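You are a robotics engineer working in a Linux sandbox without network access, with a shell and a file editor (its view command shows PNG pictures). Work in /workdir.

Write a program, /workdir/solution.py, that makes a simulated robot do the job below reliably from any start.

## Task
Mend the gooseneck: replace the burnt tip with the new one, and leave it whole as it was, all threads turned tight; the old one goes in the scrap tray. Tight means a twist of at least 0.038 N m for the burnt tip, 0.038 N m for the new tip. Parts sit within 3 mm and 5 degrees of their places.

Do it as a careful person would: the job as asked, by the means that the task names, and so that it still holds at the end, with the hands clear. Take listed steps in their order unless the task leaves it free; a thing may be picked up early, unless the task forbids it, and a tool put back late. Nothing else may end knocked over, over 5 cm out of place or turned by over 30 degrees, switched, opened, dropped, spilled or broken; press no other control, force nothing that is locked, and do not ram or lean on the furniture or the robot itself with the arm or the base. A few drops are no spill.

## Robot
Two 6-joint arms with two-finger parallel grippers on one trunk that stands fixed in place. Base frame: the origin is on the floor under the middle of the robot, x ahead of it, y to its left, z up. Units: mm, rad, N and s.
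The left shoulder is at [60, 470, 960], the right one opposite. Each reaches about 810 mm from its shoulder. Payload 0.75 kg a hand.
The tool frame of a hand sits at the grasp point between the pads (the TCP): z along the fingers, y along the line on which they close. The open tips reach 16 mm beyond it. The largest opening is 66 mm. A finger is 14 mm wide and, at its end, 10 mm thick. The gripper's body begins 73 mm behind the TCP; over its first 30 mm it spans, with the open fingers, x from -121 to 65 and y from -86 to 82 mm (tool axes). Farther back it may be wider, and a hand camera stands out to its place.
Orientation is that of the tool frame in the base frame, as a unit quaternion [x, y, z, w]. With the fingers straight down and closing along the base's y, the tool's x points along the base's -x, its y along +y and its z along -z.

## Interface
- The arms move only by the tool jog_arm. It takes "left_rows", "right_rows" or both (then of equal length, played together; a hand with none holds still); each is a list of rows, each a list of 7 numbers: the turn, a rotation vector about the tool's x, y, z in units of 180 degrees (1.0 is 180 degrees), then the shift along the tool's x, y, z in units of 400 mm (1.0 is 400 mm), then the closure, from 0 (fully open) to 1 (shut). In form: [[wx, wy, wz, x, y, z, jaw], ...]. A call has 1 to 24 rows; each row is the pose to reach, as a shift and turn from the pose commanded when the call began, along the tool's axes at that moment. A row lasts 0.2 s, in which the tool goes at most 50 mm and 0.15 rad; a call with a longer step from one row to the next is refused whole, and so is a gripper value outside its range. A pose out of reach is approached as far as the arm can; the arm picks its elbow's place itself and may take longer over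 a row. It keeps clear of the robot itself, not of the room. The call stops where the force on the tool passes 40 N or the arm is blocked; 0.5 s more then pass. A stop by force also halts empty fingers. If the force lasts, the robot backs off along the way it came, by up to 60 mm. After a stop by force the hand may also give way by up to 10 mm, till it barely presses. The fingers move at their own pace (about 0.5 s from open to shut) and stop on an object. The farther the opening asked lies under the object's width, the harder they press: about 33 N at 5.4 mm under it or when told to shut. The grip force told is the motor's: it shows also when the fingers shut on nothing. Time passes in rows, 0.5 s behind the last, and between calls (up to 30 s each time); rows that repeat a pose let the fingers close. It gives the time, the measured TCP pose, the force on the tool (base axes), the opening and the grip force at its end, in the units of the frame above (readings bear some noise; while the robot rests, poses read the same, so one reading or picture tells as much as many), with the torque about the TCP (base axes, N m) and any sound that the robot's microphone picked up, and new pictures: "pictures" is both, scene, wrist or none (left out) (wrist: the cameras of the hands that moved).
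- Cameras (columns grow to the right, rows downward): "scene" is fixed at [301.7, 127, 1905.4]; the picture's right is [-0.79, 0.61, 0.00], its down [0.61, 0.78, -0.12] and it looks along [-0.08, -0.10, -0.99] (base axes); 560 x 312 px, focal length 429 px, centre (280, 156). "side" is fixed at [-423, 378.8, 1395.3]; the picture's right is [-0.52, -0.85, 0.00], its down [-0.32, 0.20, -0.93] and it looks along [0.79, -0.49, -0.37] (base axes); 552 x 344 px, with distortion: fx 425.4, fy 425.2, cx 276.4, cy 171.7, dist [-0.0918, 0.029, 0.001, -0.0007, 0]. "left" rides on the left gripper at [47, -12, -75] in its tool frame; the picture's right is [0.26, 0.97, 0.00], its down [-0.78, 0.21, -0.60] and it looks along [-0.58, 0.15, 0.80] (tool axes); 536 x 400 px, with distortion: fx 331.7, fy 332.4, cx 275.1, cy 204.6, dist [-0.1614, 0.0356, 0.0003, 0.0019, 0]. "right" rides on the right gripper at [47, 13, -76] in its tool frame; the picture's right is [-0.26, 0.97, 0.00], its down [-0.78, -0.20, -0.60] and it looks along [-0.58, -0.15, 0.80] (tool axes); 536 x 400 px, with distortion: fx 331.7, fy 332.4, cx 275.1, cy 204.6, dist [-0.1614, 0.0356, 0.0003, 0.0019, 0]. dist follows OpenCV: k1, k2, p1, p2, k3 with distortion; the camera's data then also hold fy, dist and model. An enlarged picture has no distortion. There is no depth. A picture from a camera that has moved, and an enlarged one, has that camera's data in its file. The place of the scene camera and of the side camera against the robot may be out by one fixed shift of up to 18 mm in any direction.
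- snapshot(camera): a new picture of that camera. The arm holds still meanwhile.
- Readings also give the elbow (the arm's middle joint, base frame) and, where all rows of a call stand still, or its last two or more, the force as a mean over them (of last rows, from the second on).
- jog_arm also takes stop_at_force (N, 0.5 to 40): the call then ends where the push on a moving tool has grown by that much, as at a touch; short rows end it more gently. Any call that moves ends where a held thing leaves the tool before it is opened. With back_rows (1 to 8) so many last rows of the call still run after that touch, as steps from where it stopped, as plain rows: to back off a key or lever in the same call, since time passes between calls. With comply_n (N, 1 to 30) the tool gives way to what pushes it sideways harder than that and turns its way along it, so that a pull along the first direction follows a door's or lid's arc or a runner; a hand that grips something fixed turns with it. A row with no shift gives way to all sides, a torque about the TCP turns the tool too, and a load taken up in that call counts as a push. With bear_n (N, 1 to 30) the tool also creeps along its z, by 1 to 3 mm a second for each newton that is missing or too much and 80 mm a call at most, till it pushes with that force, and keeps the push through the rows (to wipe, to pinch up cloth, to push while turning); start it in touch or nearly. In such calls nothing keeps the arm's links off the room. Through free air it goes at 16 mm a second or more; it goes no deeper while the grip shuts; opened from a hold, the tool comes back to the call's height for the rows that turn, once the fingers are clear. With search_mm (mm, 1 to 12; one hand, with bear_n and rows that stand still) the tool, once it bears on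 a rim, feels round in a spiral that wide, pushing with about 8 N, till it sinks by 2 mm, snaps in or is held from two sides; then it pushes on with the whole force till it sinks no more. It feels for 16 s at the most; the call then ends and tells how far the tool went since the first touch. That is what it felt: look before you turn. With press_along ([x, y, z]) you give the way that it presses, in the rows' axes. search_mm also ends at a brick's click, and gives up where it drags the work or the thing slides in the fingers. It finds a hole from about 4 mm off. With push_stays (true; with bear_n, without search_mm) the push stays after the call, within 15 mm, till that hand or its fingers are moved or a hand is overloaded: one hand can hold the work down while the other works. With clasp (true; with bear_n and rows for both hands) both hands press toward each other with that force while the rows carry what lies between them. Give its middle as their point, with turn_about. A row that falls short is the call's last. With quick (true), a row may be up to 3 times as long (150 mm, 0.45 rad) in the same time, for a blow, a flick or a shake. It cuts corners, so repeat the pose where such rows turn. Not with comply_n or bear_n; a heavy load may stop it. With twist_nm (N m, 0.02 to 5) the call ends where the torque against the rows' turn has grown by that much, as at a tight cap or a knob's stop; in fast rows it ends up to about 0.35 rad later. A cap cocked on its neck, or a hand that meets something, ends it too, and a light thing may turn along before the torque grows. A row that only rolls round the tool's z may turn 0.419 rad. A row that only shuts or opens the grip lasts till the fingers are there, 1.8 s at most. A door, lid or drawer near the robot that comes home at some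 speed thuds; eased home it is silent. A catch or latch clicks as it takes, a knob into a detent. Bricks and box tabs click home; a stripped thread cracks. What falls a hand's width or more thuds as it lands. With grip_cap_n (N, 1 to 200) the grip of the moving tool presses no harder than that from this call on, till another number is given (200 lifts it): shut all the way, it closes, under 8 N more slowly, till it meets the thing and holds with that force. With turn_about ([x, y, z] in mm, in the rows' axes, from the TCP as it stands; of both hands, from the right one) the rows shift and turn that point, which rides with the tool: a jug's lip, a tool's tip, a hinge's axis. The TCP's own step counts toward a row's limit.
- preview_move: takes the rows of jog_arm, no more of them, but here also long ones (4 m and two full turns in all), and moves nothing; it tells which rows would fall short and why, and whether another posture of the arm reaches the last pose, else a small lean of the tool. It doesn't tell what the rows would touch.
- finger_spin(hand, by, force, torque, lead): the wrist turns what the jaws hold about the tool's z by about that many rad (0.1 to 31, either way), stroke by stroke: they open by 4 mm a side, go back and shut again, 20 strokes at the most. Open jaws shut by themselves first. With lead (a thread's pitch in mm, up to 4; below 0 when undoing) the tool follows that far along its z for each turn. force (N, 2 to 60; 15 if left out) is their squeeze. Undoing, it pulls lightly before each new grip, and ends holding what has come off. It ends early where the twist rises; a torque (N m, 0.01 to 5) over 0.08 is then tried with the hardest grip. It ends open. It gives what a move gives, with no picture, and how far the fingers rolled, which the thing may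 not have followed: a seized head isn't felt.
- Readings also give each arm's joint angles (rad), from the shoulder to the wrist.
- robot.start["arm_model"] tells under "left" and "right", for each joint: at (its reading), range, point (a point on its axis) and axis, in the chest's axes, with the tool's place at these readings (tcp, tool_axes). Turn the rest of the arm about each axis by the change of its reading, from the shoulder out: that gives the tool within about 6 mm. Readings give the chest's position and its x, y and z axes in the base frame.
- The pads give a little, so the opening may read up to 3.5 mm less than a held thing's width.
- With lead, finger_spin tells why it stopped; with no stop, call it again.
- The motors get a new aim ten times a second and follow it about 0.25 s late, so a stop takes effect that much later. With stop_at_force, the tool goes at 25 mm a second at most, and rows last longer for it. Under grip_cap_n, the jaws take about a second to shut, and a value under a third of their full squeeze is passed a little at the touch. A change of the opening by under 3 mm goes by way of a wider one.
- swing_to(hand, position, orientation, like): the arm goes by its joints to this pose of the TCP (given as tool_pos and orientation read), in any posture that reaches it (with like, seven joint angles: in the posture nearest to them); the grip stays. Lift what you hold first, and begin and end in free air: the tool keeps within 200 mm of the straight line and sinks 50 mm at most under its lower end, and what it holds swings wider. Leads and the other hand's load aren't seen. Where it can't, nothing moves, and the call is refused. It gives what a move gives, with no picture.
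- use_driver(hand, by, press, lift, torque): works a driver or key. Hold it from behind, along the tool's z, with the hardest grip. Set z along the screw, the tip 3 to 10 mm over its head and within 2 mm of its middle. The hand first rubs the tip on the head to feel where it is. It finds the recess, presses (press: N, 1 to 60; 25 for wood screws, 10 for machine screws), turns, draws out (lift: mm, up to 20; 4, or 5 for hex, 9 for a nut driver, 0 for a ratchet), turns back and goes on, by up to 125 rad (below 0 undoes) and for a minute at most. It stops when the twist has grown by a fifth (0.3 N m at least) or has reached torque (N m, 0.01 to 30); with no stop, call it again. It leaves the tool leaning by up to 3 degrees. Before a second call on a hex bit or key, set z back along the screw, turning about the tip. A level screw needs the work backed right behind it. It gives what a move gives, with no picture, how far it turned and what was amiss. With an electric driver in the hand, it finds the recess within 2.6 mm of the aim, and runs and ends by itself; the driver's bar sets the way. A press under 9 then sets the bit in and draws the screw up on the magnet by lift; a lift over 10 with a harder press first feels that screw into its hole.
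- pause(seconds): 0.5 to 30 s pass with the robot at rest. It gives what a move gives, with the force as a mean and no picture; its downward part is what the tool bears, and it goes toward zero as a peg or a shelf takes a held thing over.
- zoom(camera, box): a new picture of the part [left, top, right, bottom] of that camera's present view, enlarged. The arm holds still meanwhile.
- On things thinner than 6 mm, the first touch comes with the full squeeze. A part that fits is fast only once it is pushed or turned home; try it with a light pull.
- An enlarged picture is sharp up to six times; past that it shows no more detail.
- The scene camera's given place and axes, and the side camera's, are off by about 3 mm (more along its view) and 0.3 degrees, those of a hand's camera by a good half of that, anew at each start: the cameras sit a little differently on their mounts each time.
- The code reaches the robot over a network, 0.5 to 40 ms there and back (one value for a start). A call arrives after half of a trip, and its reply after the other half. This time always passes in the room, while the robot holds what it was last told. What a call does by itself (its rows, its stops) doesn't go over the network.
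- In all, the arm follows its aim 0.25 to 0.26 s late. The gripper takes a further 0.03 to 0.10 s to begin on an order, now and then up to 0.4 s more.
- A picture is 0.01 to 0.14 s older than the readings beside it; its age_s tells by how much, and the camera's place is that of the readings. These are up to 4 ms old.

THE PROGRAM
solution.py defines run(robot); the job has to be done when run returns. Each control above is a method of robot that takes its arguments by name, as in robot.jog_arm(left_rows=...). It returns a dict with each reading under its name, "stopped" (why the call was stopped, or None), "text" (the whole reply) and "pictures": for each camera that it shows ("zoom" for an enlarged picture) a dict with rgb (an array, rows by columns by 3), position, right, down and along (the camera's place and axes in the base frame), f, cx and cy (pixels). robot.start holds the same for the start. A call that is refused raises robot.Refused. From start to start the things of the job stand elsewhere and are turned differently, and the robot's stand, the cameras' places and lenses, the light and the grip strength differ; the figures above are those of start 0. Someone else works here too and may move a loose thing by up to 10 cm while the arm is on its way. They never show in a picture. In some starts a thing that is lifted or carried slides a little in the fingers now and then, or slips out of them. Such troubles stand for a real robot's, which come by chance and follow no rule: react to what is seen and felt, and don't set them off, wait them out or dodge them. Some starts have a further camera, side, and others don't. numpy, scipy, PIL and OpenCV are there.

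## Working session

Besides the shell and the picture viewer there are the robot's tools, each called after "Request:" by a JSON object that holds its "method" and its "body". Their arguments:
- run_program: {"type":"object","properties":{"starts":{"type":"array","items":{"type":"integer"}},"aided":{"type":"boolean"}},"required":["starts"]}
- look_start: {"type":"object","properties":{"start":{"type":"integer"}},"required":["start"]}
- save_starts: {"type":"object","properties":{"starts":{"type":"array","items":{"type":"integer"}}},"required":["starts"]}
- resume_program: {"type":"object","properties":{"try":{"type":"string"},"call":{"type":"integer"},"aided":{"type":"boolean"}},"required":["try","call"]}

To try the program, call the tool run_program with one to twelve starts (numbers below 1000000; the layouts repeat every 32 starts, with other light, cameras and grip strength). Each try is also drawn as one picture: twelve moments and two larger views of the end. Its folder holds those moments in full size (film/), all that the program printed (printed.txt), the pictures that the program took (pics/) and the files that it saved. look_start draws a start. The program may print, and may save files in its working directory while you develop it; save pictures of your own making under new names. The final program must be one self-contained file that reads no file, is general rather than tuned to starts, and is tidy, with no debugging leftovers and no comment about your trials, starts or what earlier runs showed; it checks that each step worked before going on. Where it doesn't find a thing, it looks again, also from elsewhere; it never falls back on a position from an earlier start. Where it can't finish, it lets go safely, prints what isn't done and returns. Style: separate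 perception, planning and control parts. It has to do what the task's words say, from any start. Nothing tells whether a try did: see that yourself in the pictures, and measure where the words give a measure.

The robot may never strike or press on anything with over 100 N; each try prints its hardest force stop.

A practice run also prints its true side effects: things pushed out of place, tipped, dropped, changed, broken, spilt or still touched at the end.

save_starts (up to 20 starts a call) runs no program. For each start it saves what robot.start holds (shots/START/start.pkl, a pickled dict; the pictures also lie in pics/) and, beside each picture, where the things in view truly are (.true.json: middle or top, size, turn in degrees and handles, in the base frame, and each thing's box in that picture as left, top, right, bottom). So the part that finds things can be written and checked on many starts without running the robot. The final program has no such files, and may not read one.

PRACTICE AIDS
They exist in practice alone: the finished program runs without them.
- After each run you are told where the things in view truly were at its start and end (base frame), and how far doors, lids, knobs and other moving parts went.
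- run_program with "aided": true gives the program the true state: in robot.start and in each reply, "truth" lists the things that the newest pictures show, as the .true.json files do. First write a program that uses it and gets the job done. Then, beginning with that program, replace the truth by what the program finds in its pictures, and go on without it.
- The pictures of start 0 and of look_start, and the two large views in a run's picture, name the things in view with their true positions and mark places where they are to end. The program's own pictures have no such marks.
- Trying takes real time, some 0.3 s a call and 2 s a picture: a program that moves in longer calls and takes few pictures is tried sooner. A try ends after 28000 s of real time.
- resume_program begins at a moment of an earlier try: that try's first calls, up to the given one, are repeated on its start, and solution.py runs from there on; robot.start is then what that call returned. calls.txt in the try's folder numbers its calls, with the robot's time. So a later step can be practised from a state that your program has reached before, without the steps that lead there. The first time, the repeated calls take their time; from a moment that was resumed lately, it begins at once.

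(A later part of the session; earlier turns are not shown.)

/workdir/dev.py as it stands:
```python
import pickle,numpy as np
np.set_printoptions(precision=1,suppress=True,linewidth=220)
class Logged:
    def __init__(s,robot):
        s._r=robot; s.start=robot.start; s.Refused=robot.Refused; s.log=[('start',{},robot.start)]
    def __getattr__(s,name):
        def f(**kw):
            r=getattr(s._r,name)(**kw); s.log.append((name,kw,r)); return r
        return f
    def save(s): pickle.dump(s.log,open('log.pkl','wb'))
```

```bash
cd /workdir; head -125 runs/019_start5/trace.txt | cut -c1-150; tail -1 runs/019_start5/trace.txt
```

```text
  0   0.0 == survey real 1
  8  10.3 look r True (np.int64(593), 1421) [-11.6 -11.2  -6.4] z254
 10  13.9 look r True (np.int64(562), 1097) [-0.5  1.3  0.1] z232
 13  18.0 look r True (np.int64(483), 1109) [-0.  -0.4  0.8] z233
 14  18.0 G [ 334.3 -103.9  842.6] scene [ 336.5 -107.7  842.5] table 842.5204874296028
 14  18.0 neck nozzle True 0.86 [ 0.   0.  92.3] ax[-0.1 -0.1 57.3]
 14  18.0 tray [ 65.  207.   -0.1] ax[ 0.   0.  57.3] squares 39 clutter 1
 16  22.4 look r True (np.int64(293), 407) [-1.   0.2 -1. ] z115
 19  27.4 look r True (np.int64(148), 213) [-0.2  1.4 -0.9] z76
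 20  27.4 measure new tip [ 87.8 -64.8  18. ] True 0.85 [ 88.4 -69.1  -0.2] ax[-0.   0.  57.3]
 20  27.4 == take_nozzle_off real 35
 20  27.4 pick right nozzle [ 0.   0.  92.3] ax[ 0.   0.  57.3] lean -0 cost 0.6 [ 0.9  0.4  1.  -0.   1.7  0.1]
 24  38.1 look r True (np.int64(514), 828) [ 1.4 -2.7  1.7] z217
 25  38.1 confirm True 0.91 [ 0.5 -0.2 -0. ]
 29  43.6 settle 2 [-0.3  0.3  0.2] F [3.1 1.8 1.5]
 30  44.5 shut nozzle 22.8 hold [-0.  -0.  49.3] [  0.   -0.  -57.3]
 31  47.2 !! pop None
 32  47.2 look r True (np.int64(281), 398) [ 0.2  0.1 -1.1] z168
 33  47.2 hold q 0.87 [-0.3 -0.1 49.8] [  0.6  -0.1 -57.3] foot [  0.8  -0.2 117.7]
 36  54.0 look r True (np.int64(196), 261) [-1.  -0.3 -0.4] z121
 37  54.0 hold q 0.89 [-0.2 -0.1 49.8] [  0.6  -0.1 -57.3] foot [124.8 -27.5  70.7]
 39  57.0 look r True (np.int64(84), 109) [-0.3  0.8  0.4] z54
 40  57.0 hold q 0.92 [-0.2 -0.1 49.7] [  0.6  -0.1 -57.3] foot [123.7 -25.2   3.9]
 42  60.1 release [124.4 -25.3  -1.7] ax[ 0.1  0.  57.3] F [2.4 2.3 1.4]
 43  62.9 == unscrew_burnt_tip real 76
 47  71.2 look r True (np.int64(180), 593) [ 1.5 -0.4  0.2] z189
 50  74.7 settle 1 [ 0.4  0.  -0.8] F [ 0.  -0.3 -0.1]
 51  75.6 shut burnt tip 8.8 hold [-0.4 -0.  27.7] [  0.1   0.  -57.3]
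 52  79.1 roll -4/0.00 at [  1.2  -0.4 147.1] F [1.5 2.4 1.1]
 54  81.8 free False 1.8
 55  82.7 release [  1.1  -0.9 121.2] ax[-0.2  0.1 57.3] F [2.1 2.2 0.5]
 56  86.2 roll 3/0.02 at [  0.8   0.5 148.3] F [2.6 4.4 1.7]
 58  87.6 settle 1 [-0.2 -0.5 -1.4] F [-1.2 -1.6 -1.6]
 59  88.5 shut burnt tip 8.5 hold [ 1. -0. 25.] [  0.   -0.  -57.3]
 60  92.1 roll -10/0.00 at [ -0.1  -0.7 146.8] F [-2.2 -2.8  1.2]
 62  94.5 free False 0.9
 63  95.4 release [  0.7  -1.1 122.7] ax[-0.   0.3 57.3] F [2.9 2.9 1.2]
 64  98.9 roll 7/-0.02 at [ -0.3  -0.9 147.7] F [2.7 3.3 2.3]
 69 104.3 settle 4 [ 0.3 -0.4 -1.7] F [-1.7 -2.5 -1.8]
 70 105.2 shut burnt tip 8.7 hold [ 0.3 -0.  22.6] [ -0.2   0.  -57.3]
 71 108.7 roll -8/0.01 at [  0.7  -0.6 146.3] F [-1.1 -1.3  0.5]
 73 111.2 free False 0.9
 74 112.1 release [  0.3  -0.1 124.5] ax[-0.2  0.2 57.3] F [1.6 2.3 0.6]
 75 115.6 roll 8/-0.01 at [ -0.2  -0.5 147.5] F [2.4 4.2 2. ]
 77 116.6 shut burnt tip 8.7 hold [ 0.1 -0.  22.4] [ -0.2   0.  -57.3]
 78 120.2 roll -10/0.00 at [  0.5  -0.3 147.4] F [1.3 0.5 3.1]
 80 122.6 free False 0.4
 81 123.5 release [  0.9  -0.7 125.4] ax[-0.3  0.5 57.3] F [-0.9 -2.  -1.7]
 82 127.0 roll 4/-0.01 at [  0.4  -0.3 148.7] F [0.5 2.1 0.7]
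 84 128.4 settle 1 [ 0.  -0.3 -0.2] F [-0.3 -1.6 -1.1]
 85 129.4 shut burnt tip 8.6 hold [ 0.3 -0.  21.1] [  0.2   0.  -57.3]
 86 132.9 roll -4/-0.05 at [  0.3  -0.5 146.5] F [-0.8 -1.5 -0.6]
 87 134.0 free True 5.4
 90 136.1 hold q 0.81 [ 0.2 -0.1 23.4] [ -0.8   0.2 -57.3] foot [  0.1  -0.8 165.5]
 90 136.1 == scrap_burnt_tip real 139
 93 143.7 look r False (0, 0) [0. 0. 0.] z68
 94 143.7 hold q 0.69 [ 0.7 -0.2 22.7] [ -0.4   0.3 -57.3] foot [ 124.  -126.3   44.8]
 96 146.5 look r False (0, 0) [0. 0. 0.] z28
 97 146.5 hold q 0.6 [ 1.   0.6 21.7] [  0.7  -2.2 -57.3] foot [ 124.  -125.6    5.7]
 98 148.4 settle 1 [-0.   1.3 -0.6] F [2.  2.2 1. ]
102 154.1 release [ 126.1 -124.2    1.9] ax[-0.2 -0.3 57.3] F [-0.3 -0.7  1.1]
103 156.2 pick right burnt tip [ 126.1 -124.2   -0.2] ax[-0.  -0.  57.3] lean 10 cost 0.5 [ 0.5  0.4  1.6 -0.   1.   0. ]
106 162.6 look r True (np.int64(88), 154) [-1.8  1.7 -0.2] z72
107 162.6 confirm True 0.86 [-0.2  1.9 -0. ]
115 173.2 settle 6 [-0.2 -0.5  0.2] F [-0.4 -0.3  0.3]
116 174.1 shut burnt tip 8.9 hold [ 3.5  0.  27. ] [-10.   -0.  -56.4]
119 181.0 look r True (np.int64(103), 154) [ 1.1 -0.2  1.9] z79
120 181.0 hold q 0.74 [ 3.2 -0.1 27.1] [ -9.5   0.3 -56.5] foot [ 70.5 218.9  54.6]
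120 181.0 TRAY MOVED [ 79.  219.   -0.1] ax[ 0.   0.  57.3]
123 188.0 look r True (np.int64(117), 183) [-0.5  0.4  0.9] z72
124 188.0 hold q 0.76 [ 3.3 -0.2 27.7] [ -9.4   0.3 -56.5] foot [ 83.8 229.3  51.2]
129 194.3 tray [ 65.  207.   -0.1] ax[ 0.   0.  57.3] squares 39 clutter 1
132 201.2 look r True (np.int64(98), 147) [ 1.  -1.  -0.5] z75
133 201.2 hold q 0.75 [ 3.  -0.3 29.3] [-10.9  -0.  -56.3] foot [ 70.4 218.4  49.2]
133 201.2 TRAY MOVED [ 79.  219.   -0.1] ax[ 0.   0.  57.3]
135 204.1 look r True (np.int64(100), 147) [0.6 0.5 0.5] z78
136 204.1 hold q 0.75 [ 2.8 -0.3 29.4] [-10.7  -0.1 -56.3] foot [ 85.1 230.7  52.2]
138 207.8 release [ 84.6 229.9   4.5] ax[-12.1 -21.2  51.8] F [ 2.5  3.6 -0.2]
142 219.8 look l True (np.int64(697), 1346) [-14.3   0.9  -7.1] z252
144 224.1 look l True (np.int64(172), 328) [-0.2 -2.6  0.1] z98
147 227.8 look l True (np.int64(235), 330) [-0.8 -0.9  0.9] z97
148 227.8 measure burnt tip [ 79.  219.    8.9] True 0.75 [ 81.6 228.4   9.1] ax[-33.9 -46.2   0.1]
148 227.8 == screw_new_tip_in real 229
148 227.8 pick right new tip [ 88.4 -69.1  -0.2] ax[-0.   0.  57.3] lean -0 cost 0.0 [ 0.7  0.5  1.3 -0.   1.3 -0.1]
152 239.2 look r True (np.int64(121), 170) [ 1.  -1.8 -0.8] z70
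153 239.2 confirm True 0.92 [0.5 0.5 0. ]
155 241.3 look r True (np.int64(83), 106) [-0.9  0.2  0.2] z32
161 249.4 settle 6 [0.5 0.  0.3] F [-1.  -1.2 -0.4]
162 250.3 shut new tip 8.6 hold [ 0.4  0.  27.3] [ -0.1  -0.  -57.3]
166 259.1 look r True (np.int64(141), 389) [ 2.8 -1.1 -0.2] z189
167 259.1 hold q 0.92 [-0.9 -0.2 26.6] [  0.4   0.4 -57.3] foot [  2.   -0.2 162.5]
169 261.6 look r True (np.int64(104), 299) [-0.9  0.2 -0.1] z158
170 261.6 hold q 0.87 [-1.1 -0.2 26.8] [  0.4   0.3 -57.3] foot [ -0.8   1.1 131.5]
174 267.3 settle 4 [ 0.2 -0.2 -0.7] F [-0.5 -0.6 -1.3]
176 272.1 roll 10/0.01 at [  0.9   0.1 146.9] F [-0.4 -2.2  9.1]
178 274.6 free False 0.7
179 275.7 release [ -0.5  -0.7 120.8] ax[ 0.4  0.6 57.3] F [1.7 1.7 0.2]
180 279.2 roll -4/0.02 at [  0.1   0.3 148.5] F [ 1.7  1.  -0.2]
182 280.6 settle 1 [ 0.4  0.4 -0.9] F [-1.1 -1.1 -1.6]
183 281.6 shut new tip 8.7 hold [-0.9 -0.  25. ] [  0.1   0.  -57.3]
192 289.9 roll 12/-0.01 8/-0.01 7/0.02 6/0.04 7/-0.01 10/0.02 7/-0.01 6/0.03 8/0.01 at [  1.   -0.3 145.2] F [ 0.6 -0.1 -0.2]
193 290.9 release [  0.7  -1.2 120.2] ax[-0.1  0.2 57.3] F [-2.4 -2.3 -2.9]
194 294.4 roll -8/-0.01 at [  1.   -0.6 145.8] F [-0.5 -2.4 -1.8]
195 294.4 look r True (np.int64(100), 322) [-0.6  0.3  0.5] z146
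196 295.4 shut new tip 8.8 hold [-0.1 -0.  26.1] [  0.    0.  -57.3]
205 303.6 roll 10/-0.01 6/0.00 9/0.01 9/0.01 7/0.01 12/0.02 9/-0.01 6/-0.02 8/0.03 at [ -0.3  -0.3 145.3] F [ 0.1 -0.5  0.4]
206 304.6 release [ -0.4  -0.4 119.1] ax[ 0.1  0.1 57.3] F [-1.5 -0.6 -1.6]
207 308.1 roll -8/-0.04 at [  0.5   0.1 146.3] F [-1.2 -1.9 -1.1]
212 313.5 settle 4 [-0.1 -0.1 -0.8] F [-0.7 -2.1 -1.6]
213 314.4 shut new tip 8.6 hold [-0.1 -0.  26.8] [ -0.    0.  -57.3]
222 322.8 roll 12/-0.02 9/-0.01 9/0.04 13/0.00 5/0.04 12/0.00 9/-0.01 6/0.04 7/-0.01 at [  0.3  -0.9 144.8] F [-0.7 -1.2  0.3]
223 324.0 release [  0.2  -1.1 118.1] ax[ 0.   0.2 57.3] F [-1.3 -1.8 -2.6]
224 327.5 roll -8/0.05 at [  0.9  -0.  145.7] F [ 1.1  1.6 -0.2]
226 329.0 settle 1 [ 0.3  0.7 -0.1] F [1.6 2.6 0.8]
227 329.9 shut new tip 8.7 hold [-1.1 -0.  28.6] [  0.2  -0.  -57.3]
236 338.1 roll 7/-0.03 4/0.00 4/0.04 20/0.16 19/0.11 20/0.18 21/0.19 22/0.16 20/0.17 at [  0.4   0.2 146.3] F [ 1.6  2.6 -0.2]
237 339.1 release [  0.1  -0.7 117.8] ax[-0.   0.1 57.3] F [1.7 2.  0. ]
240 344.4 look r True (np.int64(285), 786) [0.6 0.6 0.8] z234
243 348.4 look r True (np.int64(400), 804) [ 0.3 -1.8 -1.4] z235
244 348.4 neck new tip True 0.73 [  0.   -0.  117.9] ax[ 0.1  0.1 57.3]
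244 348.4 == put_nozzle_on real 336
244 348.4 pick right nozzle [124.4 -25.3  -0.1] ax[ 0.   0.  57.3] lean -0 cost 0.0 [ 0.7  0.7  0.9  0.   1.6 -0.1]
247 354.3 look r True (np.int64(257), 318) [-1.6  3.8 -0.7] z106
248 354.3 confirm True 0.89 [0.2 0.2 0.6]
250 357.1 look r True (np.int64(78), 117) [-0.7  0.1 -0.1] z42
453 633.0 real 636 cpu 48
```

```bash
cd /workdir; ls; wc -l src/*.py; cat build.py; cat devrun.py; ls runs | tail -5
```

```text
__pycache__
build.py
d018.pkl
dev.py
devrun.py
explib.py
fing.py
fit018.pkl
grid.py
grid2.py
kin.py
mont.py
old
pics
runs
shots
sol.py
solution.py
src
start0
t_cal.py
t_col.py
t_data.py
t_fit.py
t_kin.py
t_plan.py
t_prof.py
t_rec.py
t_rec2.py
t_shape.py
t_table.py
t_x.py
truth.py
v
  114 src/a_geometry.py
   58 src/a_shapes.py
   98 src/b_view.py
  156 src/c_table.py
   66 src/d_edges.py
  192 src/e_things.py
  130 src/j_room.py
   62 src/k_kin.py
  186 src/l_plan.py
  192 src/m_hand.py
  209 src/n_scout.py
  409 src/p_job.py
 1872 total
import glob
open('/workdir/sol.py','w').write('\n\n'.join(open(f).read() for f in sorted(glob.glob('/workdir/src/*.py'))))
import sys; sys.path.insert(0,'/workdir')
import sol,pickle,time,traceback,io,cv2
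from sol import *
from dev import Logged
np.set_printoptions(precision=1,suppress=True,linewidth=220)
OUT=[]; S={}
def say(*a): OUT.append('%3d %5.1f '%(len(S['robot'].log)-1,S.get('clock',0))+' '.join(map(str,a)))
def fr(F): return 'None' if F is None else '%s ax%s'%(F[:3,3]-S.get('G',0),F[:3,2]*57.3)
def wrap(cls,name,after=None,before=None):
    f=getattr(cls,name)
    def g(self,*a,**k):
        b=before(self,*a,**k) if before else None
        r=f(self,*a,**k)
        if after: after(self,r,b,*a,**k)
        return r
    setattr(cls,name,g)
def rd(h,r,b,reply):
    S['clock']=reply['clock']
    if reply.get('heard') or reply.get('stopped'): say('!!',reply.get('heard'),reply.get('stopped'))
wrap(Hand,'read',rd)
def lk(h,v,b):
    d=h.tool[:3,3]-b[:3,3]
    if not v.aligned or np.linalg.norm(d)>0.7: say('look',h.side[0],v.aligned,getattr(v,'quality',(0,0))[:2],d,'z%.0f'%(h.tool[2,3]-h.table.z))
wrap(Hand,'look',lk,lambda h:h.tool)
wrap(Hand,'settle',lambda h,r,b,goal,**k:say('settle',len(S['robot'].log)-b,r,'F',h.force) if len(S['robot'].log)>b else None,lambda h,*a,**k:len(S['robot'].log))
LAG=[]
def rl(h,r,b,a):
    LAG.append('%d/%.2f'%(r*1e3,h.torque[2]))
    if abs(a)>2.8: say('roll',' '.join(LAG),'at',h.tool[:3,3]-S['G'],'F',h.force); LAG.clear()
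wrap(Hand,'roll',rl)
wrap(Hand,'release',lambda h,r,b,o:say('release',b and fr(b.frame),'F',h.force),lambda h,o:h.held)
wrap(Handler,'shut_on',lambda s,r,b,h,p:say('shut',p.name,h.opening,'hold',h.hold[:3,3],h.hold[:3,2]*57.3))
wrap(Handler,'pick',None,lambda s,h,p,st:say('pick',h.side,p.name,fr(p.frame),'lean %.0f cost %.1f'%(180-57.3*lean_of(st.tool),st.cost),st.joints))
FIT=[]
def ft(f,r,b,*a):
    FIT.append((r[1],f.views,f.shape,r[0]))
wrap(RoundFinder,'fit',ft)
def shot(tag):
    if not FIT: return 0
    q,vs,shape,F=max(FIT,key=lambda x:x[0]); FIT.clear()
    for k,v in enumerate(vs):
        im=v.rgb[...,::-1].astype(np.uint8).copy(); P=shape.outline(F,v.eye)[0]
        for p in v.project(P[v.shows(P)]): cv2.circle(im,(int(p[0]*16),int(p[1]*16)),12,(0,255,0),-1,cv2.LINE_AA,4)
        cv2.imwrite('f%03d_%s%d.jpg'%(len(S['robot'].log)-1,tag,k),im)
    return round(float(q),2)
wrap(Scout,'check_hold',lambda s,r,b,h:say('hold q',shot('hold'),h.hold[:3,3],h.hold[:3,2]*57.3,'foot',(h.tool@h.hold)[:3,3]-S['G']))
wrap(Scout,'confirm',lambda s,r,b,h,p:say('confirm',r,shot('conf'),p.frame[:3,3]-b[:3,3]),lambda s,h,p:p.frame)
wrap(Scout,'measure',lambda s,r,b,p,m:say('measure',p.name,m-S['G'],r,shot('meas'),r and fr(p.frame)))
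def nk(s,r,b,h,p,**k):
    if 'G' not in S: S['G']=p.frame[:3,3]-NOZZLE_SEAT*UP; say('G',S['G'],'scene',s.room.gooseneck[:3,3],'table',s.table.z)
    say('neck',p.name,r,shot('neck'),fr(p.frame))
wrap(Scout,'find_on_neck',nk)
wrap(Scout,'check_tray',lambda s,r,b,v:say('TRAY MOVED',fr(s.room.tray)) if s.room.tray is not b else None,lambda s,v:s.room.tray)
wrap(Scout,'find_tray',lambda s,r,b,*a:say('tray',fr(s.room.tray),'squares',len(s.room.bare_squares),'clutter',len(s.room.clutter)))
wrap(Job,'is_free',lambda j,r,b:say('free',r,'%.1f'%(j.hand.tool[2,3]-b)),lambda j:j.hand.tool[2,3])
wrap(Job,'push',lambda j,r,b,t,f:say('push',j.hand.tool[:3,3]-t[:3,3],j.hand.force,j.hand.sounds))
wrap(Job,'attempt',None,lambda j,st:say('==',st.__name__,'real %.0f'%(time.time()-S['t0'])))
def pr(*a): say('PRINT',*a); print(*a)
sol.print=pr
def run(robot):
    S.clear(); OUT.clear(); S['robot']=robot=Logged(robot); S['t0']=time.time()
    try: sol.run(robot)
    except BaseException: OUT.append(traceback.format_exc()); print(traceback.format_exc()[-700:])
    say('real %.0f cpu %.0f'%(time.time()-S['t0'],time.process_time()))
    robot.save(); open('trace.txt','w').write('\n'.join(OUT)+'\n')
018_start42
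018_start43
018_start54
018_start57
019_start5
```

```bash
cd /workdir; cat src/p_job.py
```

```text
# ======================================================================================================
# Control: handling loose parts
# ======================================================================================================

class Handler:
    """Picks parts up, changes the grasp by way of the table where it must, and puts them down."""

    def __init__(self, scout):
        self.scout, self.room = scout, scout.room

    def standing(self, part):
        return [(cost, pose(self.room.gooseneck[:3, :3], spot)) for cost, spot in self.room.free_spots(part)]

    def lying(self, part, worker):
        """Frames with the nose toward the worker's shoulder, from where the part can be stood up."""
        frames = []
        for cost, spot in self.room.free_spots(part)[:4]:
            for angle in np.arctan2(*(worker.shoulder - spot)[1::-1]) + np.array([0, -0.4, 0.4]):
                foot = spot + (part.shape.width / 2 + 0.5) * UP - part.shape.length / 2 * level(angle)
                frames.append((cost, axis_frame(foot, level(angle))))
        return frames

    def pick(self, hand, part, stop):
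        """Shuts the fingers on a resting part."""
        hold = inverse(stop.tool) @ part.frame
        self.scout.take_over(hand)
        hand.grip(part.shape.width + PLAY)
        self.scout.travel(hand, stop.joints)
        planned = part.frame
        if not self.scout.confirm(hand, part) or np.linalg.norm(part.middle - part.shape.middle(planned)) > 5:
            raise Mishap(f"the {part.name} has been moved")
        tool = part.frame @ inverse(hold)
        hand.settle(moved(tool, stop.hover[:3, 3] - stop.tool[:3, 3]), sideways=3.0, height=10.0)
        hand.slide(moved(tool, 7 * UP), pace=12.0)
        hand.look()
        hand.settle(tool)
        self.shut_on(hand, part)

    def shut_on(self, hand, part):
        hand.grip(0)
        part.resting = False
        if abs(hand.opening + 1.2 - part.shape.width) > 2.6:
            raise Mishap(f"the fingers missed the {part.name}")
        hand.held, hand.hold = part, centred(inverse(hand.tool) @ part.frame)

    def lift(self, hand):
        hand.slide(moved(hand.tool, (hand.held.shape.length + 10) * UP), pace=8.0)

    def fetch(self, worker, part, use, keep_turn=False):
        """Ends with the part in the worker's fingers, held so that use(hand, hold) finds a way on."""
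        def stand(hand, hold):
            return Planner(hand, self.room, part).place(part, hold, self.standing(part))

        def lay(hand, hold):
            return Planner(hand, self.room, part).place(part, hold, self.lying(part, worker))

        def plan():
            for goal, hands in ((use, [worker]), (stand, [worker, helper]), (lay, [worker, helper])):
                stops = [(hand, Planner(hand, self.room, part).grasp(part, partial(goal, hand), keep_turn and goal is use))
                         for hand in hands]
                if any(stop for _, stop in stops):
                    return min(((hand, stop) for hand, stop in stops if stop),
                               key=lambda option: option[1].cost + 0.5 * (option[0] is helper))
            raise Trouble(f"the {part.name} lies where it cannot be grasped")

        helper = next(hand for hand in self.scout.hands if hand is not worker)
        for _ in range(8):
            hand = next((hand for hand in (worker, helper) if hand.held is part), None)
            if hand is worker and use(worker, worker.hold):
                return
            if hand:
                self.put(hand, stand if stand(hand, hand.hold) else lay)
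            self.scout.find(part)
            hand, stop = plan()
            if not hand.located:
                self.scout.take_over(hand)
                hand, stop = plan()
            self.pick(hand, part, stop)
            self.lift(hand)
        raise Trouble(f"the {part.name} cannot be brought into a fitting grasp")

    def hover(self, hand, use):
        """Carries the held part over its next place, measures the hold there, and gives the frame it is to take."""
        for _ in range(3):
            stop = use(hand, hand.hold)
            if not stop:
                break
            frame, tray = stop.tool @ hand.hold, self.room.tray
            self.scout.travel(hand, stop.joints)
            self.scout.check_hold(hand)
            self.scout.check_tray(hand.last_view)
            change = inverse(stop.tool) @ frame @ inverse(hand.hold)
            if self.room.tray is tray and np.linalg.norm(change[:3, 3]) < 4 and np.linalg.norm(turn_of(change[:3, :3])) < 0.1:
                return frame
        raise Mishap(f"the {hand.held.name} has shifted in the fingers")

    def put(self, hand, use):
        """Sets the held part down gently and draws the hand up."""
        part, frame = hand.held, self.hover(hand, use)
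        hand.slide(moved(frame, 7 * UP) @ inverse(hand.hold), pace=12.0)
        self.scout.check_hold(hand)
        tool = frame @ inverse(hand.hold)
        hand.settle(moved(tool, 3 * UP), sideways=1.5, height=1.5)
        for depth in (0.5, 1.5, 2.5):
            hand.slide(moved(tool, -depth * UP), pace=2.0)
            if hand.tool[2, 3] < tool[2, 3] + 0.3:
                break
        hand.release(part.shape.width + PLAY)
        part.frame = self.room.bedded(part, part.frame)
        hand.slide(moved(hand.tool, (part.shape.length + 10) * UP), pace=10.0)


def centred(hold):
    """A part's frame in the tool frame once the flat pads have squared it up."""
    axis = unit(hold[:3, 2] * [1, 0, 1])
    return pose(turn(np.cross(hold[:3, 2], axis)) @ hold[:3, :3], hold[:3, 3] * [1, 0, 1])


# ======================================================================================================
# Control: the job
# ======================================================================================================

class Job:
    def __init__(self, robot):
        self.robot = robot
        self.scout = Scout(robot)
        self.nozzle = Part("nozzle", NOZZLE, steel, NOZZLE_SEAT, grip_height=30.0)
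        self.burnt_tip = Part("burnt tip", TIP, soot, TIP_SEAT, grip_height=21.0)
        self.new_tip = Part("new tip", TIP, copper, TIP_SEAT, grip_height=21.0)
        self.hand = self.room = self.handler = None

    def survey(self):
        self.hand = self.scout.survey(self.nozzle, self.burnt_tip, self.new_tip)
        self.room, self.handler = self.scout.room, Handler(self.scout)

    # ---- the nozzle

    def take_nozzle_off(self):
        hand, nozzle = self.hand, self.nozzle

        def stand(hand, hold):
            return Planner(hand, self.room, nozzle).place(nozzle, hold, self.handler.standing(nozzle))

        if not hand.held:
            self.scout.find(nozzle)
            if not self.room.on_neck(nozzle):
                return
            stop = Planner(hand, self.room, nozzle, self.burnt_tip).grasp(nozzle, partial(stand, hand))
            if not stop:
                raise Trouble("the nozzle is out of reach")
            self.handler.pick(hand, nozzle, stop)
            start = hand.tool
            hand.slide(moved(start, 28 * UP), pace=4.0)
            self.scout.check_hold(hand)
            if (hand.tool @ hand.hold)[2, 3] < self.room.on_axis(NOZZLE_SEAT + 8)[2, 3]:
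                raise Mishap("the nozzle did not come off")
            hand.slide(moved(self.room.on_axis(NOZZLE_SEAT + NOZZLE.length + 10), 0) @ inverse(hand.hold), pace=8.0)
        self.handler.put(hand, stand)

    def put_nozzle_on(self):
        hand, nozzle, seat = self.hand, self.nozzle, self.room.on_axis(NOZZLE_SEAT)

        def use(hand, hold):
            return hold[2, 2] < -0.8 and Planner(hand, self.room, nozzle, self.new_tip).place(nozzle, hold, [(0.0, seat)], True)

        if not hand.held:
            self.scout.find(nozzle)
        if hand.held or not self.room.on_neck(nozzle):
            self.handler.fetch(hand, nozzle, use, keep_turn=True)
            self.lower_nozzle(self.handler.hover(hand, use))
        if "click" not in hand.sounds:
            self.press_nozzle()
        if not self.scout.find_on_neck(hand, nozzle):
            nozzle.resting = False
            raise Mishap("the nozzle is not seen on the gooseneck")
        if nozzle.frame[2, 3] - seat[2, 3] > 0.7:
            hand.sounds = ""
            raise Mishap("the nozzle is not home")

    def lower_nozzle(self, seat):
        """Threads the held nozzle over tip and diffuser, pushes it on and lets go."""
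        hand = self.hand

        def at(height):
            return moved(seat, height * UP) @ inverse(hand.hold)

        hand.settle(at(70), sideways=1.0, height=3.0)
        hand.slide(at(42), pace=6.0)
        for _ in range(3):
            self.scout.check_hold(hand)
            hand.settle(at(39), sideways=0.5, height=2.0)
            hand.slide(at(20), pace=4.0)
            if hand.tool[2, 3] < at(27)[2, 3]:
                break
            hand.slide(at(42), pace=6.0)
        else:
            raise Mishap("the nozzle catches on the diffuser")
        self.scout.check_hold(hand)
        hand.settle(at(20), sideways=0.5, height=3.0, tries=3)
        self.push(at(0), 16.0)
        hand.release(NOZZLE.width + PLAY)
        hand.slide(moved(hand.tool, 60 * UP), pace=10.0)

    def push(self, tool, force):
        """Aims ever farther below a tool pose, until a click is heard or the push reaches the force."""
        hand = self.hand
        hand.sounds = ""
        for depth in range(0, 36, 5):
            hand.slide(moved(tool, -depth * UP), pace=4.0, rest=False)
            if "click" in hand.sounds or hand.force[2] > force:
                break
        hand.follow([hand.q])

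    def press_nozzle(self):
        """Presses on the nozzle's top with the shut fingers."""
        hand = self.hand
        stop = Planner(hand, self.room).on_axis(self.nozzle.frame[2, 3] - self.room.gooseneck[2, 3] + NOZZLE.length + 16, 8)
        self.scout.travel(hand, stop.joints)
        hand.grip(0)
        hand.look()
        hand.settle(moved(stop.tool, 6 * UP), sideways=1.0, height=2.0)
        self.push(stop.tool, 26.0)
        hand.slide(stop.hover, pace=10.0)

    # ---- the tips

    def screwing_stop(self, rolled):
        """The Stop from which the fingers take the seated tip, with the wrist at one end of its roll."""
        return Planner(self.hand, self.room).on_axis(TIP_SEAT + self.new_tip.grip_height + PAD[2] + 1.5, 4.5, rolled)

    def take_fitted_tip(self, tip, rolled):
        """Comes down on a tip in the socket and shuts the fingers on it."""
        hand, stop = self.hand, self.screwing_stop(rolled)
        hand.grip(TIP.width + PLAY)
        self.scout.travel(hand, stop.joints)
        hand.look()
        hand.settle(stop.hover, sideways=3.0, height=10.0)
        hand.slide(moved(stop.tool, 6 * UP), pace=10.0)
        hand.look()
        hand.settle(stop.tool)
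        self.handler.shut_on(hand, tip)

    def regrip(self, tip, rolled):
        """Lets go of the fitted tip, rolls back and takes it again."""
        hand = self.hand
        hand.release(TIP.width + 9)
        tip.frame = self.room.on_axis(tip.frame[2, 3] - self.room.gooseneck[2, 3])
        hand.roll(rolled)
        hand.look()
        hand.settle(self.screwing_stop(rolled).tool, sideways=0.8, height=1.6, tries=4)
        self.handler.shut_on(hand, tip)

    def is_free(self):
        """Pulls lightly on the held tip. If it stays in the thread, the pull is taken off again."""
        hand, start = self.hand, self.hand.tool
        hand.slide(moved(start, 7 * UP), pace=3.0, rest=False)
        if hand.tool[2, 3] - start[2, 3] > 3.0:
            return True
        hand.follow([hand.q])
        return False

    def unscrew_burnt_tip(self):
        hand, tip = self.hand, self.burnt_tip
        if hand.held:
            return
        self.scout.find(tip)
        if not self.room.on_neck(tip):
            return
        self.take_fitted_tip(tip, ROLL)
        for _ in range(9):
            hand.roll(-ROLL)
            if self.is_free():
                hand.slide(self.screwing_stop(-ROLL).hover, pace=8.0)
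                self.scout.check_hold(hand)
                return
            self.regrip(tip, ROLL)
        raise Mishap("the burnt tip does not come loose")

    def scrap_burnt_tip(self):
        hand, tip, room = self.hand, self.burnt_tip, self.room

        def use(hand, hold):
            frames = []
            for lean, azimuth, _ in grid([0.45, 0.8, 1.15, np.pi / 2], np.radians(range(0, 360, 30)), 0):
                foot = room.tray[:3, 3] + (TRAY_FLOOR + 4 + 6 * lean) * UP - 13 * level(azimuth)
                frames.append((0.0, axis_frame(foot, np.cos(lean) * UP + np.sin(lean) * level(azimuth))))
            return Planner(hand, room, tip).place(tip, hold, frames)

        if not hand.held:
            self.scout.find(tip)
            if room.on_neck(tip):
                self.unscrew_burnt_tip()
            elif room.in_tray(tip):
                return
        self.handler.fetch(hand, tip, use)
        frame = self.handler.hover(hand, use)
        if not self.scout.check_tray(hand.last_view):
            self.scout.find_tray()
            frame = self.handler.hover(hand, use)
        hand.slide(frame @ inverse(hand.hold), pace=10.0)
        hand.release(TIP.width + PLAY)
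        hand.slide(moved(hand.tool, 46 * UP), pace=12.0)
        tip.resting = False
        if not (self.scout.measure(tip, room.tray[:3, 3] + 9 * UP) and room.in_tray(tip)):
            raise Mishap("the burnt tip is not seen in the tray")

    def screw_new_tip_in(self):
        hand, tip = self.hand, self.new_tip

        def use(hand, hold):
            straight = hold[2, 2] < -np.cos(0.07) and abs(tip.shape.middle(hold)[0]) < 2.0 and 21 < hold[2, 3] < 36
            return straight and self.screwing_stop(-ROLL)

        if not hand.held:
            self.scout.find(tip)
        if not hand.held and self.room.on_neck(tip):
            self.take_fitted_tip(tip, -ROLL)
        else:
            self.handler.fetch(hand, tip, use)
            self.scout.travel(hand, self.screwing_stop(-ROLL).joints)
            self.scout.check_hold(hand)
            if not use(hand, hand.hold):
                raise Mishap("the new tip sits crooked in the fingers")
            self.start_thread()
            self.regrip(tip, -ROLL)
        self.tighten()
        hand.release(TIP.width + PLAY)
        hand.slide(self.screwing_stop(hand.reading[5]).hover, pace=10.0)
        if not self.scout.find_on_neck(hand, tip):
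            tip.resting = False
            raise Mishap("the new tip is not seen in the gooseneck")
        if tip.frame[2, 3] > self.room.on_axis(TIP_SEAT + 0.7)[2, 3]:
            raise Mishap("the new tip is not home")

    def start_thread(self):
        """Sets the held tip into the socket and turns it until it no longer comes out."""
        hand, rotation = self.hand, self.screwing_stop(-ROLL).tool[:3, :3]

        def at(height):
            return pose(rotation, self.room.on_axis(SOCKET_TOP + height)[:3, 3] - rotation @ hand.hold[:3, 3])

        for _ in range(4):
            hand.slide(at(6), pace=8.0)
            self.scout.check_hold(hand)
            hand.settle(at(2.5), sideways=0.5, height=1.5)
            hand.slide(at(-7), pace=2.5, rest=False)
            if hand.tool[2, 3] < at(-1.8)[2, 3]:
                hand.roll(ROLL)
                if not self.is_free():
                    return
                hand.slide(moved(hand.tool, 4 * UP))
                hand.roll(-ROLL)
        raise Mishap("the new tip's thread does not take")

    def tighten(self):
        """Turns the held tip, stroke by stroke, until the wrist is held back by the seat."""
        hand = self.hand
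        for _ in range(8):
            lags = [hand.roll(angle) for angle in np.linspace(-ROLL, ROLL, 10)[1:]]
            if sum(lag > 0.018 for lag in lags) >= 2:
                return
            self.regrip(self.new_tip, -ROLL)
        raise Mishap("the new tip does not come tight")

    # ---- running the steps

    def recover(self):
        """After a mishap: notes a lost part, frees the hands and brings them into free air."""
        for hand in self.scout.hands:
            if abs(hand.reading - PARKED).max() < 0.1:
                continue
            hand.wait(1.5)
            part = hand.held
            if part:
                part.frame = hand.tool @ hand.hold
                if hand.opening < part.shape.width / 2 or (self.room.on_neck(part) and part.frame[2, 3] < self.room.on_axis(SOCKET_TOP - 1)[2, 3]):
                    hand.release(part.shape.width + PLAY)
                    part.resting = False
            elif hand.closure == 1:
                hand.grip(hand.opening + PLAY)
            hand.slide(Planner(hand, self.room).way_up(), pace=10.0)
            if hand.adrift:
                hand.swing(hand.aim)

    def attempt(self, step):
        for _ in range(6):
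            try:
                return step()
            except (Mishap, self.robot.Refused) as mishap:
                print(f"  {mishap}")
                self.recover()
        raise Trouble("it went wrong again and again")

    def mend(self):
        steps = [("finding the parts", self.survey), ("taking the nozzle off", self.take_nozzle_off),
                 ("unscrewing the burnt tip", self.unscrew_burnt_tip), ("scrapping the burnt tip", self.scrap_burnt_tip),
                 ("screwing the new tip in", self.screw_new_tip_in), ("putting the nozzle on", self.put_nozzle_on)]
        for done, (name, step) in enumerate(steps):
            try:
                self.attempt(step)
            except Trouble as trouble:
                print(f"Stopped, since {trouble}. Not done: " + ", ".join(name for name, _ in steps[done:]) + ".")
                return
        self.scout.park()
        print("The gooseneck is mended.")


def run(robot):
    Job(robot).mend()
```

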